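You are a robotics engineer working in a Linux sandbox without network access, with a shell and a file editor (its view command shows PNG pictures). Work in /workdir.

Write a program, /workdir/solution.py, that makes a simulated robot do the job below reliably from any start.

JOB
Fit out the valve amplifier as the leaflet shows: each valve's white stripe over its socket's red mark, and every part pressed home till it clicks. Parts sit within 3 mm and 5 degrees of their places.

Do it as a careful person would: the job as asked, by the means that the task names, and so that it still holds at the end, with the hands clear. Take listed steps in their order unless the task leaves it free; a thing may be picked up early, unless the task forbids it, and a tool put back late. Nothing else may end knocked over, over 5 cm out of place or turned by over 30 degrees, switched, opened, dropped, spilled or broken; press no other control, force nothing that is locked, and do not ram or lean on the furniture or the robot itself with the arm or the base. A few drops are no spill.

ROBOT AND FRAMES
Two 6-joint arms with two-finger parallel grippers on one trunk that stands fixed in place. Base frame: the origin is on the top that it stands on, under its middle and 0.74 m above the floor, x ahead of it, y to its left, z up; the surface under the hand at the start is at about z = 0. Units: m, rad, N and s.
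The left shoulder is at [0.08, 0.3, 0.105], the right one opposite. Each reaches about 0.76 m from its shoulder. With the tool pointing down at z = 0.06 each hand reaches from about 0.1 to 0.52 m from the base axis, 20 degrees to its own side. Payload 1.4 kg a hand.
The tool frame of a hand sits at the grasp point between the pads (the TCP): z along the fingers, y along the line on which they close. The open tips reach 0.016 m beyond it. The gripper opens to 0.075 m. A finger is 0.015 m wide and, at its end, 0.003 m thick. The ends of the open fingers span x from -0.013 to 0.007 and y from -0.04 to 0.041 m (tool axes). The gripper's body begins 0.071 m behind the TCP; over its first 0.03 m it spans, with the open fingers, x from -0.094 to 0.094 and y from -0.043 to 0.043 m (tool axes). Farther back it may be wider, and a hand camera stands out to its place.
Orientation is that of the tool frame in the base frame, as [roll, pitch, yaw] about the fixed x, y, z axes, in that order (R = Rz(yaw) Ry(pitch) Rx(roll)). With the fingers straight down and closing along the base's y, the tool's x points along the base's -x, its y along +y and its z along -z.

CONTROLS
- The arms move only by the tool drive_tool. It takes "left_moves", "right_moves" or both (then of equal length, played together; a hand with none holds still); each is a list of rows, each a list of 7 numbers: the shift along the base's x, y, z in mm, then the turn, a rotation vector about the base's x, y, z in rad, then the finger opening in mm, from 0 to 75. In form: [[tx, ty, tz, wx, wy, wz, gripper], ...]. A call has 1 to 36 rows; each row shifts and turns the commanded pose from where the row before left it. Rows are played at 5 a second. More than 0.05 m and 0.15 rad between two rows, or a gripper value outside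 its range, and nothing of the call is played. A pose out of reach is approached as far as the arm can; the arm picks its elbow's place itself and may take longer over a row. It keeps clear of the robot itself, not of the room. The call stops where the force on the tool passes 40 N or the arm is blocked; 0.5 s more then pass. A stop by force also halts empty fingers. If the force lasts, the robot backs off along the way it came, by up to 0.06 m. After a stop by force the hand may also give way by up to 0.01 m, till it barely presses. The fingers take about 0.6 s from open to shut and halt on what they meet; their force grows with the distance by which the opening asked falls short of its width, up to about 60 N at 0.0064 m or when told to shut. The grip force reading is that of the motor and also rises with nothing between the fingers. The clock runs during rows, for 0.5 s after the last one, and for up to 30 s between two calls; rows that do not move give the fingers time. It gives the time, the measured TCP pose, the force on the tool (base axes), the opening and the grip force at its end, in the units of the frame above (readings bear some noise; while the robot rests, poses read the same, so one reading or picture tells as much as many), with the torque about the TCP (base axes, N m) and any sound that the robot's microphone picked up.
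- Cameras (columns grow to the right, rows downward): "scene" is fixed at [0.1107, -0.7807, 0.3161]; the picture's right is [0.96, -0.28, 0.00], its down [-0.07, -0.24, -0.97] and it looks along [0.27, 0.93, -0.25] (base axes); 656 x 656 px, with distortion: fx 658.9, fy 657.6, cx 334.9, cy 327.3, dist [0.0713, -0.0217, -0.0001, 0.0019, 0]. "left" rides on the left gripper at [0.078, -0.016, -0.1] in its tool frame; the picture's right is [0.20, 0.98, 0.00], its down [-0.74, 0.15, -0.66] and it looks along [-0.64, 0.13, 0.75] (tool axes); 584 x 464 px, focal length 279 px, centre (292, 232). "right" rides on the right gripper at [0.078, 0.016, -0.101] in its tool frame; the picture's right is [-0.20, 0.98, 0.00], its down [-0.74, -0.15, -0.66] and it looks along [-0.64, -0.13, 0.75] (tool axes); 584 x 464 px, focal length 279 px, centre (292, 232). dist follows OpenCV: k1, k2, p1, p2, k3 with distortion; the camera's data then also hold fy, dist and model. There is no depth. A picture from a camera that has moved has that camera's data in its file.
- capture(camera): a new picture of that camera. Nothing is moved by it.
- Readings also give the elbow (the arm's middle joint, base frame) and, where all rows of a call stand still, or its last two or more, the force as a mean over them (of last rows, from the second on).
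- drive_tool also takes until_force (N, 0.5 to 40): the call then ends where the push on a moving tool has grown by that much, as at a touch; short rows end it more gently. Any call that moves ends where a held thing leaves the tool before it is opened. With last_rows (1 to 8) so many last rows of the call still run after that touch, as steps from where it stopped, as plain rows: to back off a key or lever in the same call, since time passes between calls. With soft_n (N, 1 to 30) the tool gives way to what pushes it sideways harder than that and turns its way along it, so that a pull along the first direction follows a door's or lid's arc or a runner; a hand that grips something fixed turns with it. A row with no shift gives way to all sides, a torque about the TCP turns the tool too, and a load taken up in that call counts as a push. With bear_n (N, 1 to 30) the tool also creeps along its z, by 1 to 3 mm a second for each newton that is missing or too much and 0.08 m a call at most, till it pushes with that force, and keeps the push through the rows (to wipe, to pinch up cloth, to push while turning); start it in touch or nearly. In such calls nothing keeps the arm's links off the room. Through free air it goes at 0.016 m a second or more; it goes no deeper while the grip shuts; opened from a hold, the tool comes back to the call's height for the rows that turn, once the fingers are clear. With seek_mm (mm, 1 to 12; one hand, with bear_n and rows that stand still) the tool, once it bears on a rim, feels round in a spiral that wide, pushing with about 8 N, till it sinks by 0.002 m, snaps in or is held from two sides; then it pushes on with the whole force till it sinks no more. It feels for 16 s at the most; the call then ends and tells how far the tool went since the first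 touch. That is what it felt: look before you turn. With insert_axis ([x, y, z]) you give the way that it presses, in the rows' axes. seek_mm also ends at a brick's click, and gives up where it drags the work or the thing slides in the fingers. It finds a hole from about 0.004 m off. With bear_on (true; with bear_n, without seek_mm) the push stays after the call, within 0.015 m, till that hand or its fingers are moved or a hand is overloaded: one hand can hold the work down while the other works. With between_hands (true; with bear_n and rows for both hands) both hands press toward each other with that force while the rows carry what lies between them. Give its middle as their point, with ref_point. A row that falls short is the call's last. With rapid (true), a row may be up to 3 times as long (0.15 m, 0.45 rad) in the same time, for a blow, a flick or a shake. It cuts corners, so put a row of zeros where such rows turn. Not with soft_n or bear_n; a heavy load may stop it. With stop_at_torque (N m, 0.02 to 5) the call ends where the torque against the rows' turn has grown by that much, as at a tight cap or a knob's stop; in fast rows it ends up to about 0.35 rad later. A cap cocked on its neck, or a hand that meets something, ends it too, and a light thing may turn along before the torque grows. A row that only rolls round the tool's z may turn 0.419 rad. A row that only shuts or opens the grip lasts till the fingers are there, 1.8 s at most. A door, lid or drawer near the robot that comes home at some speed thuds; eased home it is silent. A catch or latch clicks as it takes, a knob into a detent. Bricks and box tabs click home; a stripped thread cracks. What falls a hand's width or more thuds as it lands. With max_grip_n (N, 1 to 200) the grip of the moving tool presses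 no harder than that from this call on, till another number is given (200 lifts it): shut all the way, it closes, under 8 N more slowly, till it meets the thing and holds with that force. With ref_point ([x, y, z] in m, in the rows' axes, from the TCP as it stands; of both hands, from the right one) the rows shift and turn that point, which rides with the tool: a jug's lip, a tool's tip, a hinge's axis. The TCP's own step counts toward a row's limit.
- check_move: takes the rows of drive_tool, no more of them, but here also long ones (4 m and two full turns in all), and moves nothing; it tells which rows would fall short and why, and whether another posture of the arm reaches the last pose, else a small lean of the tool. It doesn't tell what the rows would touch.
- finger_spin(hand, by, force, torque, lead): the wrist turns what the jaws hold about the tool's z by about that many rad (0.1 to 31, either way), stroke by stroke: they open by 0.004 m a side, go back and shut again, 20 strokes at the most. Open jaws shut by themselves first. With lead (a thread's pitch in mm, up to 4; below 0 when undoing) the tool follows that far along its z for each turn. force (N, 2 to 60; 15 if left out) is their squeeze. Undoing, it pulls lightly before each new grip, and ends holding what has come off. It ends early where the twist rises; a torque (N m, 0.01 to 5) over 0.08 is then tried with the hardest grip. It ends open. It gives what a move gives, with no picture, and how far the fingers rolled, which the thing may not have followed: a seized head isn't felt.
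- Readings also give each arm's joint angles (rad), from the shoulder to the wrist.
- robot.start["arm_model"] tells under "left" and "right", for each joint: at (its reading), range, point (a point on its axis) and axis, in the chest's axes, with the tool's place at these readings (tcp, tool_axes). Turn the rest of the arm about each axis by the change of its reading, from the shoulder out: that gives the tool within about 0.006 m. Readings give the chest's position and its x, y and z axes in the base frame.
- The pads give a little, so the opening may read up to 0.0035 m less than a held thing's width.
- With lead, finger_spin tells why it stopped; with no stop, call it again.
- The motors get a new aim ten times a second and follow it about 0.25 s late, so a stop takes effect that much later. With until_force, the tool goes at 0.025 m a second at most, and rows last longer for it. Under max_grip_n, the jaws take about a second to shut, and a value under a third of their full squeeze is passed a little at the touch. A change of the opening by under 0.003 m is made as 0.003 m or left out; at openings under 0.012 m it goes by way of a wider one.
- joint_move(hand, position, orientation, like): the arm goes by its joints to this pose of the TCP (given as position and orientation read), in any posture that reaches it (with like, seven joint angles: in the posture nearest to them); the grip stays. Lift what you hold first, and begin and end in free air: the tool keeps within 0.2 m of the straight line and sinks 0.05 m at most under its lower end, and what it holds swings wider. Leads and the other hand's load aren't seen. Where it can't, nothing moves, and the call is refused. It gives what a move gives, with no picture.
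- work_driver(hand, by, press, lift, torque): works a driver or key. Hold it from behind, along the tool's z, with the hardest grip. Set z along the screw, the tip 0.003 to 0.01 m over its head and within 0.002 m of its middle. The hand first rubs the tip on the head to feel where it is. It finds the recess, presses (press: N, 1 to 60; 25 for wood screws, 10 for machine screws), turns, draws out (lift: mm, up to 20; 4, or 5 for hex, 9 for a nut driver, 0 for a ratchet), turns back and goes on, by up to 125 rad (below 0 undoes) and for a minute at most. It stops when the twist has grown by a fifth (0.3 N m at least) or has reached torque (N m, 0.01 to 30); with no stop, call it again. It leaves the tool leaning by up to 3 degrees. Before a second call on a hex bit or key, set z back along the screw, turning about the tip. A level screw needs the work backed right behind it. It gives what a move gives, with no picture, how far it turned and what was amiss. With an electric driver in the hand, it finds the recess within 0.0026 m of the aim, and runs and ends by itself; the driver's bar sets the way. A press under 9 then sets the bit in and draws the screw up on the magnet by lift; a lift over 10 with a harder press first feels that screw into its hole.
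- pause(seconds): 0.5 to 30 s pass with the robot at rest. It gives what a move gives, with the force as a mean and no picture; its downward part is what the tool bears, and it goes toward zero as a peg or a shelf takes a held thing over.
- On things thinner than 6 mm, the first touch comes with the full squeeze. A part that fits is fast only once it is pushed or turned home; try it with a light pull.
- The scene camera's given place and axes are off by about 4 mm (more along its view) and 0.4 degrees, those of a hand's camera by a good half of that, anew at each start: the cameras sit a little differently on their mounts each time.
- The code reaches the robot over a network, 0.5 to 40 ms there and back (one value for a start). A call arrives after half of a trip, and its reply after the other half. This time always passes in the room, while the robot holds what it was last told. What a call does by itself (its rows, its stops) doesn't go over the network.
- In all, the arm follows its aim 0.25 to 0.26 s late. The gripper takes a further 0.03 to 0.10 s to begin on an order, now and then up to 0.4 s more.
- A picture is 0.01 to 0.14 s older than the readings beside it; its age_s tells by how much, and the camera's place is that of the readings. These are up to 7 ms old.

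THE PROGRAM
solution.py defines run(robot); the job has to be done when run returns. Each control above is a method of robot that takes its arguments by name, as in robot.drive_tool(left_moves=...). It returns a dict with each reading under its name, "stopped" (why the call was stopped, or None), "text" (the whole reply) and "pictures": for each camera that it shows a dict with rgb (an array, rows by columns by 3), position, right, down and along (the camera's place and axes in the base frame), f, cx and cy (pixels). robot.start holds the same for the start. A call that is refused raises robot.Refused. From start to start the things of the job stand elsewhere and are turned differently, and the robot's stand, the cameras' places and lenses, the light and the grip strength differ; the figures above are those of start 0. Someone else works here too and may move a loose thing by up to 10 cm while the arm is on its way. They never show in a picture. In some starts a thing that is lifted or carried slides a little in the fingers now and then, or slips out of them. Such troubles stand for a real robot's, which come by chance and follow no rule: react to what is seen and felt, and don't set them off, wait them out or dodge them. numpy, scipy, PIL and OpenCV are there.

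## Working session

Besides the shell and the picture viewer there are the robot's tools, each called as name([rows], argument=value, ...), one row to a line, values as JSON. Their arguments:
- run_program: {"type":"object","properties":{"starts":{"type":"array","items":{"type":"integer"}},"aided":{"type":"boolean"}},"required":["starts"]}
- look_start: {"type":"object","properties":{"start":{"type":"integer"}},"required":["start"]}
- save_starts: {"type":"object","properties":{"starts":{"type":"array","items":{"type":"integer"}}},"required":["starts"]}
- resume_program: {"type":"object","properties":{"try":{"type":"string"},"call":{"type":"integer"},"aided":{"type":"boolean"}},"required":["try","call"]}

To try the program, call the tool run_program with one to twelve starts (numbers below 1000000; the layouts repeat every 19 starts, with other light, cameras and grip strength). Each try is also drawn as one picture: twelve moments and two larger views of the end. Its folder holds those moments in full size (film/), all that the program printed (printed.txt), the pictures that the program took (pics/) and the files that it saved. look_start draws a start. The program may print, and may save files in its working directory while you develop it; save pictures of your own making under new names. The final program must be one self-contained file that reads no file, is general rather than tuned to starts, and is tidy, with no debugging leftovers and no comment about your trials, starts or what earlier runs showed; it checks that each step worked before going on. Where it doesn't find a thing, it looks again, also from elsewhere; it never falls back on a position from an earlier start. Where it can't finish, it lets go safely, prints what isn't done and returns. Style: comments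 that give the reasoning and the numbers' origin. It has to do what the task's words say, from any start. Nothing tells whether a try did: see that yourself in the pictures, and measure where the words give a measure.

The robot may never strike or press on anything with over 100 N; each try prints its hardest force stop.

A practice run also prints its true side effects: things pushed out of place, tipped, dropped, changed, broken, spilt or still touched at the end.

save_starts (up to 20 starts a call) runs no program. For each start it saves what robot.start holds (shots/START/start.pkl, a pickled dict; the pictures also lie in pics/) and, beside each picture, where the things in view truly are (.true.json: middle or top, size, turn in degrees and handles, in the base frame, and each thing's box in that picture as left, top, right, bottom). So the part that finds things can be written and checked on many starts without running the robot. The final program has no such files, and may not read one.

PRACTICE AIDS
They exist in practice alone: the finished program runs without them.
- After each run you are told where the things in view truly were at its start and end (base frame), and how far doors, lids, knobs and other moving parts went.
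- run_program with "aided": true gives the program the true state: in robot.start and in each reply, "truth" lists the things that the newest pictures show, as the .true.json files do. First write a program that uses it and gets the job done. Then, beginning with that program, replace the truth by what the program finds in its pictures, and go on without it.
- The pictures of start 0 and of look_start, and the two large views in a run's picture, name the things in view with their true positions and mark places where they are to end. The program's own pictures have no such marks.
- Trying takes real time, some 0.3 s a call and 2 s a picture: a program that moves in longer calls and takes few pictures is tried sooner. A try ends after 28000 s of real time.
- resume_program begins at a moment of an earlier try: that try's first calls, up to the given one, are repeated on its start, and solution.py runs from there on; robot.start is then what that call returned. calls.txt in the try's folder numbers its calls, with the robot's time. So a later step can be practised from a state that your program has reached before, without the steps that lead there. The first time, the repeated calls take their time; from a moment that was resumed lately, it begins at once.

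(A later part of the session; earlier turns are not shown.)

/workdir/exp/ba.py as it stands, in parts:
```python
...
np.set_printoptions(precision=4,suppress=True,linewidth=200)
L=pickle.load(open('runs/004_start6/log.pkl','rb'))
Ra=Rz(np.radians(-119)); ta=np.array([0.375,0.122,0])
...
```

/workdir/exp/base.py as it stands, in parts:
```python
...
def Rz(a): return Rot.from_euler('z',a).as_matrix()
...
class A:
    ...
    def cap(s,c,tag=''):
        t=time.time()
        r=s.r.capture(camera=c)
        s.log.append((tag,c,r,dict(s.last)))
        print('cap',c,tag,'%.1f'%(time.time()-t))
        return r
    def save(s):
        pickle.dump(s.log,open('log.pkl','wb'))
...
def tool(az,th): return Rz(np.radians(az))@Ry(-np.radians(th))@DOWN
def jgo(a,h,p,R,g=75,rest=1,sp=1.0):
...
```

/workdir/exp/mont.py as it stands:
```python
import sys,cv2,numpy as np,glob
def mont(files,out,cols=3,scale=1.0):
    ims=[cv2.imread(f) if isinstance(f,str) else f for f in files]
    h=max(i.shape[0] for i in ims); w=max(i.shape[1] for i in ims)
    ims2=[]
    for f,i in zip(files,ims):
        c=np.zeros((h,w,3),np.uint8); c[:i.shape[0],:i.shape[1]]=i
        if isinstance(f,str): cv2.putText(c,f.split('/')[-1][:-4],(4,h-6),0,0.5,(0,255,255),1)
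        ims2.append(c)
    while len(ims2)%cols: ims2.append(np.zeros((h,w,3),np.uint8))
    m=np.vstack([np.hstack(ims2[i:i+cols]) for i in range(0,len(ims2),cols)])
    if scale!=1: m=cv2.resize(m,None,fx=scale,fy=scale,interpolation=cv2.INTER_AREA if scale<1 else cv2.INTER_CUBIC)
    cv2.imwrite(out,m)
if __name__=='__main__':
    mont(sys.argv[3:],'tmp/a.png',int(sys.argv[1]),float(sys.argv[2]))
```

View /workdir/tmp/a.png

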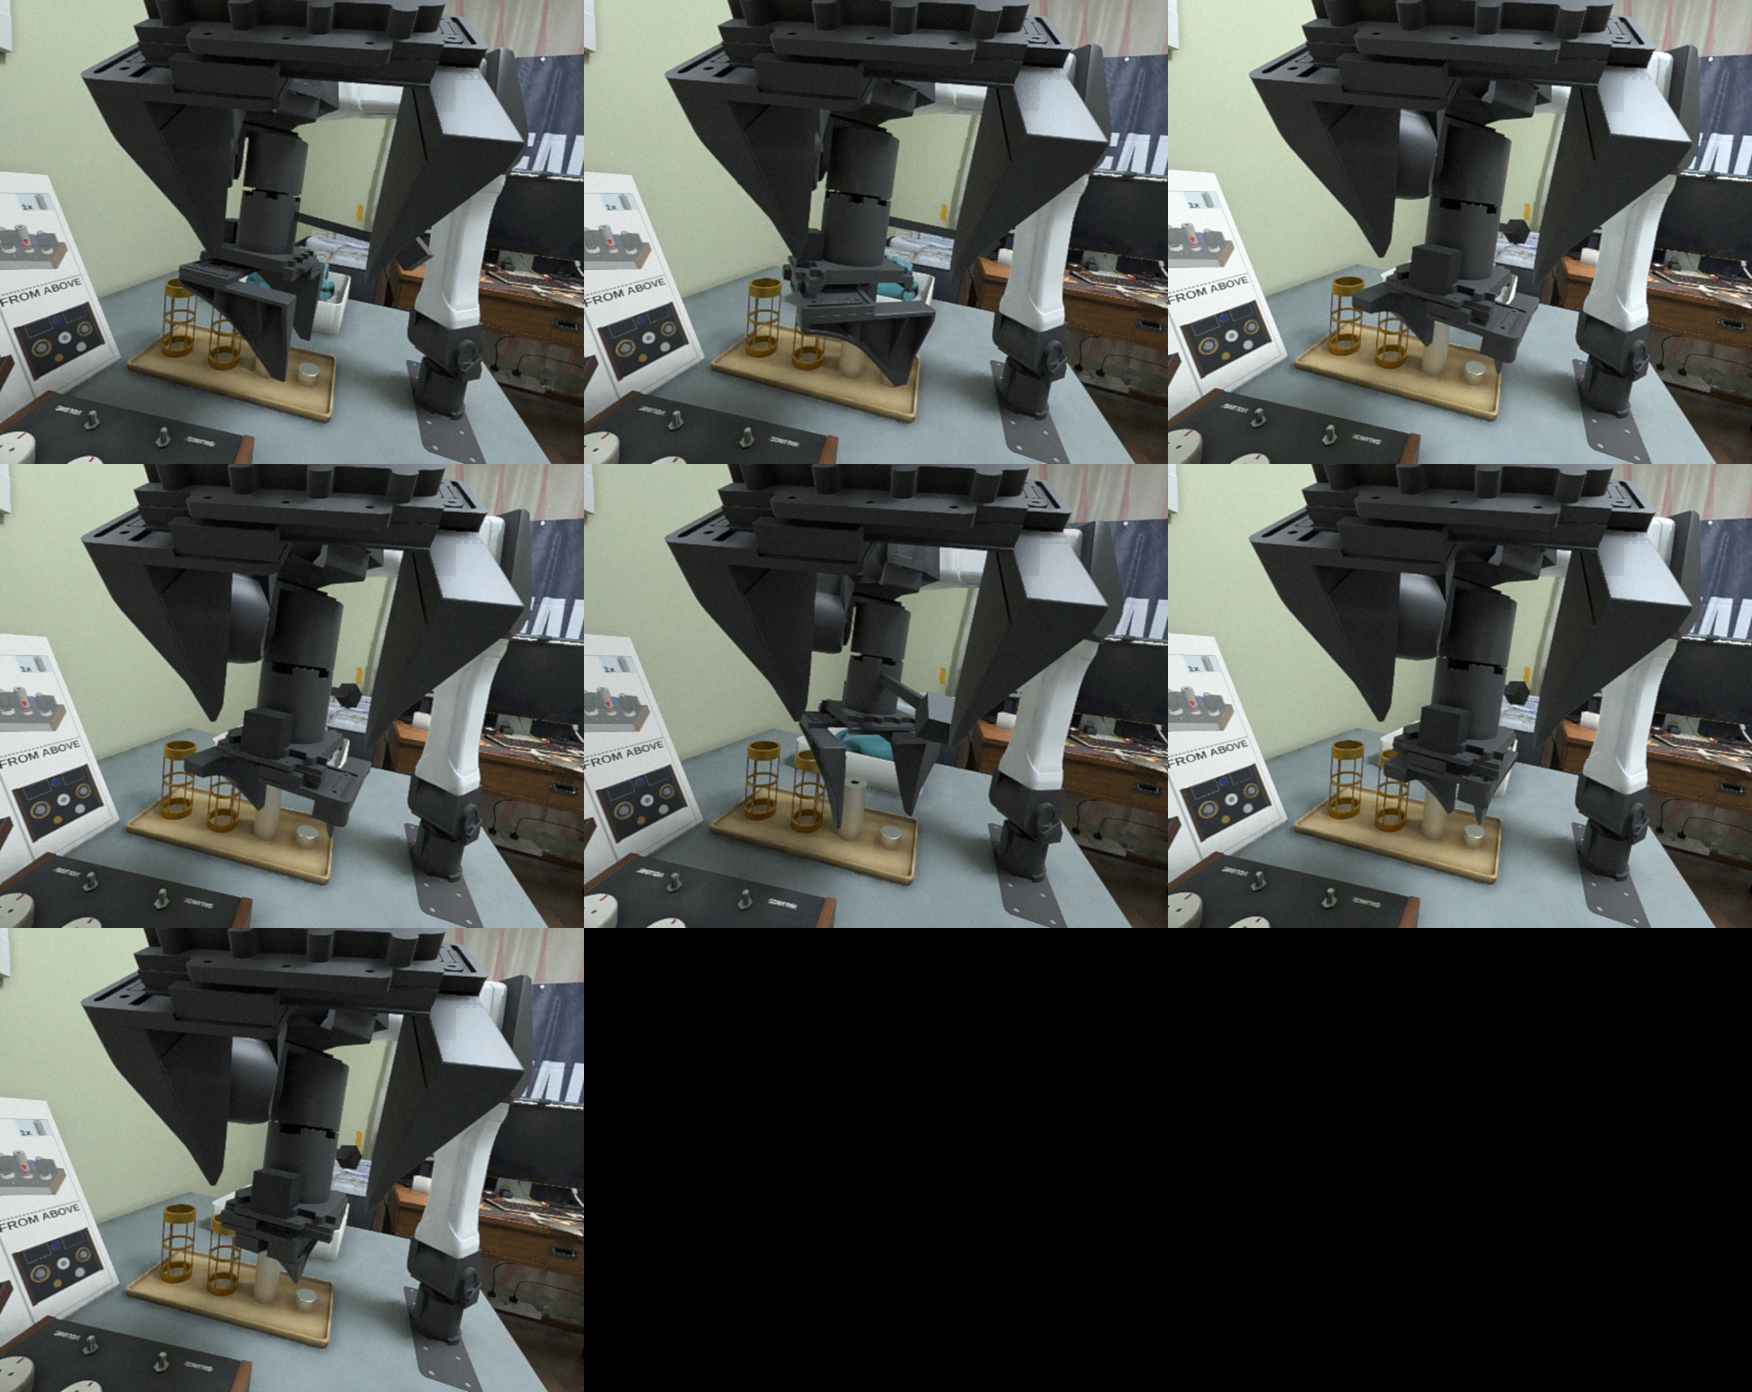

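View /workdir/tmp/b.png

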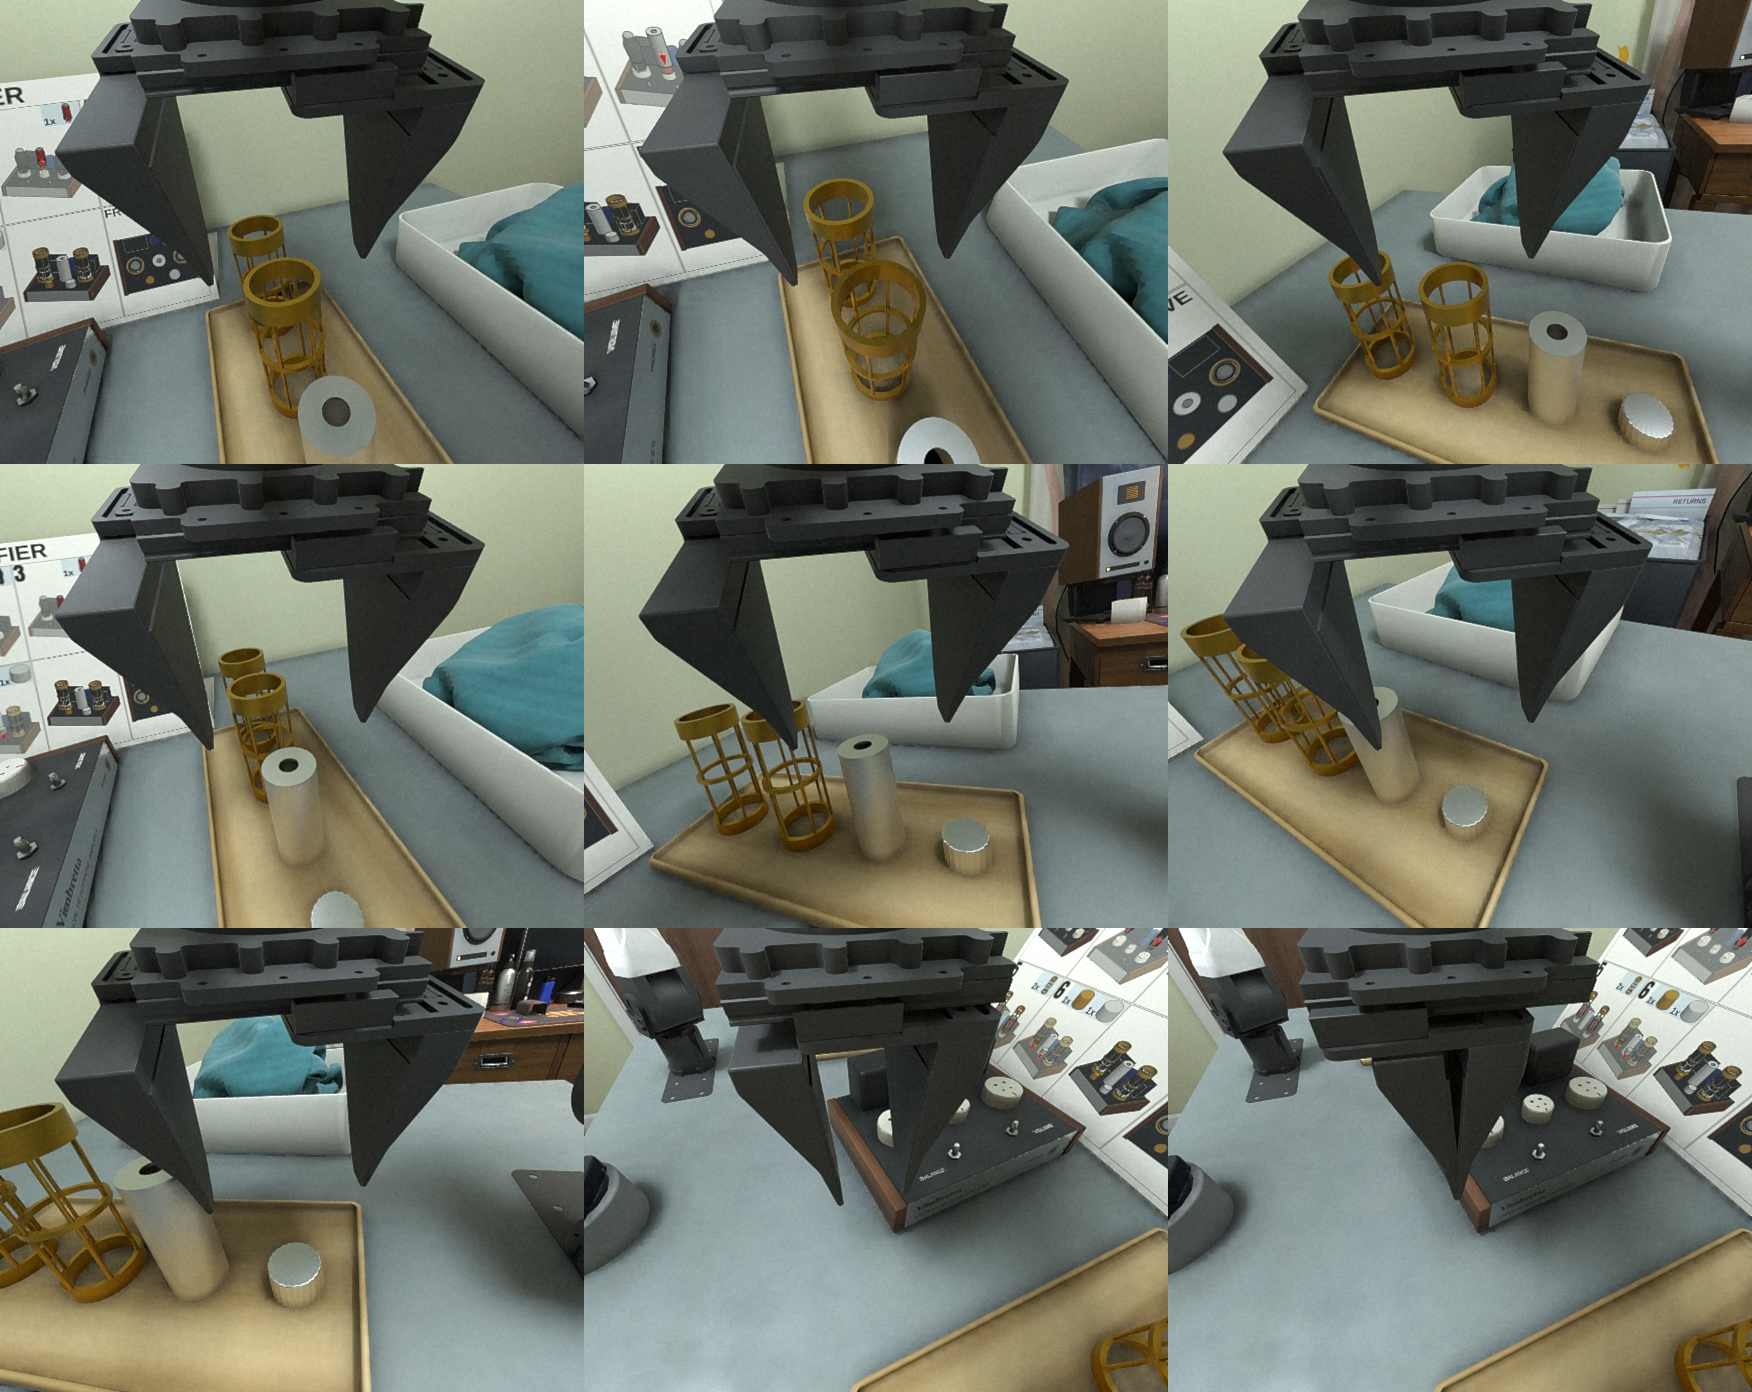

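```bash
cd /workdir; cat exp/base.py > solution.py; cat >> solution.py <<'EOF'
def run(robot):
    a=A(robot)
    h='right'
    jgo(a,'left',[0.2,0.45,0.18],tool(30,20))
    jgo(a,h,[0.39,-0.33,0.2],tool(0,25))
    cam=robot.start['pictures']['scene']['position']
    p=np.array([0.34,-0.40,0.17])
    v=p+[0,0,0.05]-cam; v/=np.linalg.norm(v)
    o=np.cross(v,[0,0,1]); o/=np.linalg.norm(o); dn=np.cross(v,o)
    z=dn*np.cos(0.5)+o*np.sin(0.5); y=v; R=np.c_[np.cross(y,z),y,z]
    for roll,g in [(0,75),(0,30),(90,30),(90,75),(-90,75),(-90,30),(-90,0)]:
        jgo(a,h,p,R@Rz(np.radians(roll)),g=g,rest=4); a.cap('scene','%d_%d'%(roll,g))
    a.save()
EOF
```

```text
(no output)
```

run_program(starts=[0])

```text
start 0: the program ran to its end; ended at 14 s after 13 calls; force stops 0; side effects: none; picture: runs/006_start0/film.png
truly, at the start (base frame, m): valve amplifier middle [0.295, 0.037, 0.048], turned -40.0 degrees; large valve middle [0.457, 0.292, 0.059], turned -93.0 degrees; large valve middle [0.387, 0.295, 0.059], turned -93.0 degrees; small valve middle [0.317, 0.298, 0.044], turned -93.0 degrees; shield can middle [0.366, -0.275, 0.047], turned -88.0 degrees; valve guard middle [0.521, -0.269, 0.062], turned -88.0 degrees; valve guard middle [0.439, -0.273, 0.062], turned -83.0 degrees; volume knob middle [0.182, -0.258, 0.01], turned -162.0 degrees; balance knob middle [0.242, 0.302, 0.014], turned -93.0 degrees; valve tray middle [0.352, 0.297, 0.01], turned -93.0 degrees; guard tray middle [0.411, -0.273, 0.007], turned -88.0 degrees; teal t-shirt middle [0.369, -0.532, 0.05], its own corners (two of the hem, then the upper outer ends) [[0.326, -0.63, 0.006], [0.345, -0.598, 0.005], [0.409, -0.628, 0.035], [0.394, -0.628, 0.008]],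 the middle of its top edge [0.391, -0.473, 0.083], 12% lying open; washing basket middle [0.375, -0.528, 0.035], turned 180.0 degrees; amplifier leaflet middle [0.62, 0.05, 0.133], turned -90.0 degrees
truly, at the end (base frame, m): valve amplifier middle [0.295, 0.037, 0.048], turned -40.0 degrees; large valve middle [0.457, 0.292, 0.059], turned -93.0 degrees; large valve middle [0.387, 0.295, 0.059], turned -93.0 degrees; small valve middle [0.317, 0.298, 0.044], turned -93.0 degrees; shield can middle [0.366, -0.275, 0.047], turned -88.0 degrees; valve guard middle [0.521, -0.269, 0.062], turned -88.0 degrees; valve guard middle [0.439, -0.272, 0.062], turned -83.0 degrees; volume knob middle [0.182, -0.258, 0.01], turned -162.0 degrees; balance knob middle [0.242, 0.302, 0.014], turned -93.0 degrees; teal t-shirt middle [0.369, -0.532, 0.05], its own corners (two of the hem, then the upper outer ends) [[0.326, -0.63, 0.006], [0.345, -0.598, 0.005], [0.409, -0.628, 0.035], [0.394, -0.628, 0.008]], the middle of its top edge [0.391, -0.473, 0.083], 12% lying open; washing basket middle [0.375, -0.528, 0.035], turned 180.0 degrees; guard tray middle [0.411, -0.273, 0.007], turned -88.0 degrees; valve tray middle [0.352, 0.297, 0.01], turned -93.0 degrees
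jgo left [0.2  0.45 0.18] err mm [ 1.8 -1.3  1.3] deg [0.   0.6  0.22] F [0.3, -0.2, -0.1] stop None []
jgo right [ 0.39 -0.33  0.2 ] err mm [ 1.1  0.8 -1. ] deg [-0.29  0.02 -0.1 ] F [2.3, -0.1, 0.6] stop None []
jgo right [ 0.34 -0.4   0.17] err mm [-0.9  1.4 -0.1] deg [0.11 0.25 0.55] F [0.7, 0.2, 0.7] stop None []
cap scene 0_75 1.4
jgo right [ 0.34 -0.4   0.17] err mm [-0.8 -0.9  0.5] deg [ 0.08 -0.31 -0.32] F [1.0, 0.1, 1.0] stop None []
cap scene 0_30 0.8
jgo right [ 0.34 -0.4   0.17] err mm [ 0.8 -3.2 -0.2] deg [-0.16  0.52 -0.  ] F [0.4, 0.4, 0.2] stop None []
cap scene 90_30 0.8
jgo right [ 0.34 -0.4   0.17] err mm [ 1.  -0.7  0.1] deg [ 0.12 -0.24 -0.29] F [1.0, -0.6, 0.4] stop None []
cap scene 90_75 0.9
UNREACHABLE [ 0.34 -0.4   0.17] [ 2.60066719  1.35558656  1.09535909  0.51754044  1.1114954  -3.08310374]
cap scene -90_75 0.8
UNREACHABLE [ 0.34 -0.4   0.17] [ 2.60066719  1.35558656  1.09535909  0.51754044  1.1114954  -3.08310374]
cap scene -90_30 0.8
UNREACHABLE [ 0.34 -0.4   0.17] [ 2.60066719  1.35558656  1.09535909  0.51754044  1.1114954  -3.08310374]
cap scene -90_0 0.8
```

```bash
cd /workdir; python3 - <<'EOF'
import sys; sys.path.insert(0,'exp')
from mont import mont
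from base import *
import cv2
L=pickle.load(open('runs/006_start0/log.pkl','rb'))
ims=[]
for tag,c,r,last in L[:4]:
    pic=r['pictures'][c]; Rc=np.array([pic['right'],pic['down'],pic['along']]).T
    p=np.array(last['right_position']); R=Rot.from_euler('xyz',last['right_orientation']).as_matrix()
    S=2.6; a=(np.arange(int(260*S))/S-130)/1000; z=(np.arange(int(270*S))/S-240)/1000
    Aa,Z=np.meshgrid(a,z); ax=0 if tag.startswith('0') else 1
    P=np.zeros(Aa.shape+(3,)); P[...,ax]=Aa; P[...,2]=Z
    X=((P@R.T+p)-pic['position'])@Rc
    u=X[...,:2]/X[...,2:]; r2=(u**2).sum(-1,keepdims=True); u=u*(1+pic['dist'][0]*r2+pic['dist'][1]*r2**2)
    im=cv2.remap(pic['rgb'][...,::-1],(u[...,0]*pic['f']+pic['cx']).astype(np.float32),(u[...,1]*pic['fy']+pic['cy']).astype(np.float32),cv2.INTER_CUBIC)
    im=((im/255.)**0.6*255).astype(np.uint8)
    for x in range(-120,121,20): cv2.putText(im,'xy'[ax]+str(x),(int((x+130)*S)-14,12),0,0.35,(0,0,255))
    for y in range(-220,21,20): cv2.putText(im,str(y),(0,int((y+240)*S)+3),0,0.35,(0,0,255))
    for x in range(-120,121,20):
        for y in range(-220,21,20): cv2.circle(im,(int((x+130)*S),int((y+240)*S)),1,(0,0,255))
    ims.append(im)
mont(ims,'tmp/a.png',2)
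EOF
```

```text
(no output)
```

View /workdir/tmp/a.png

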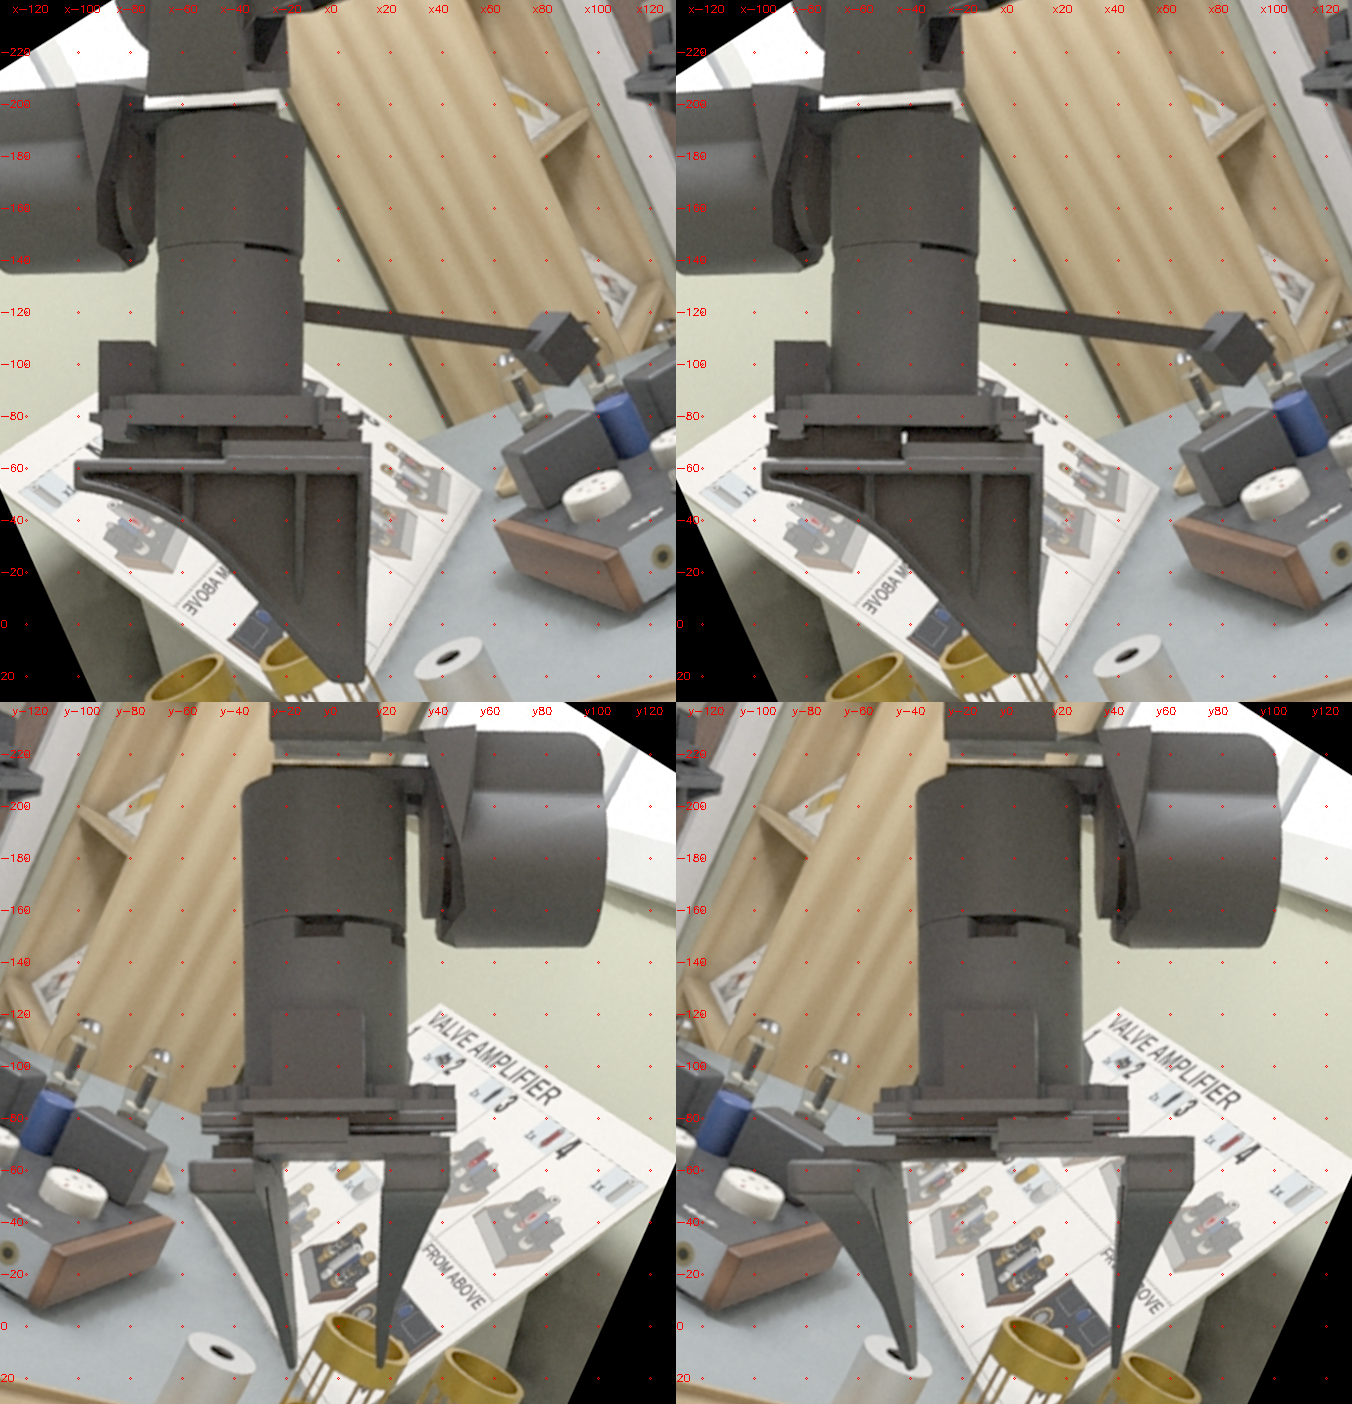

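```bash
cd /workdir; python3 - <<'EOF'
import sys; sys.path.insert(0,'exp')
from mont import mont
from base import *
import cv2
def side(pic,c,half=0.035,top=0.125,S=6):
    Rc=np.array([pic['right'],pic['down'],pic['along']]).T
    v=np.array([*c,0])-pic['position']; v[2]=0; v/=np.linalg.norm(v); r=np.cross(v,[0,0,1])
    a=(np.arange(int(2*half*1000*S))/S)/1000-half; z=top-(np.arange(int((top+0.015)*1000*S))/S)/1000
    Aa,Z=np.meshgrid(a,z); P=np.array([*c,0])+Aa[...,None]*r+Z[...,None]*[0,0,1]
    X=(P-pic['position'])@Rc; u=X[...,:2]/X[...,2:]
    im=cv2.remap(pic['rgb'][...,::-1],(u[...,0]*pic['f']+pic['cx']).astype(np.float32),(u[...,1]*pic['f']+pic['cy']).astype(np.float32),cv2.INTER_CUBIC)
    im=((im/255.)**0.7*255).astype(np.uint8)
    for y in range(0,125,10): cv2.putText(im,str(y),(0,int((top*1000-y)*S)+3),0,0.35,(0,0,255))
    return im
L=pickle.load(open('runs/004_start6/log.pkl','rb')); V=[r['pictures'][c] for tag,c,r,last in L if tag=='valves']
L=pickle.load(open('runs/005_start9/log.pkl','rb')); G=[r['pictures'][c] for tag,c,r,last in L if tag!='grip']
mont([side(V[2],(0.459,0.371)),side(V[1],(0.389,0.375)),side(V[1],(0.319,0.379)),side(V[3],(0.319,0.379)),side(V[5],(0.319,0.379)),side(G[4],(0.387,-0.243)),side(G[2],(0.387,-0.243)),side(G[4],(0.316,-0.25))],'tmp/a.png',4)
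EOF
```

```text
(no output)
```

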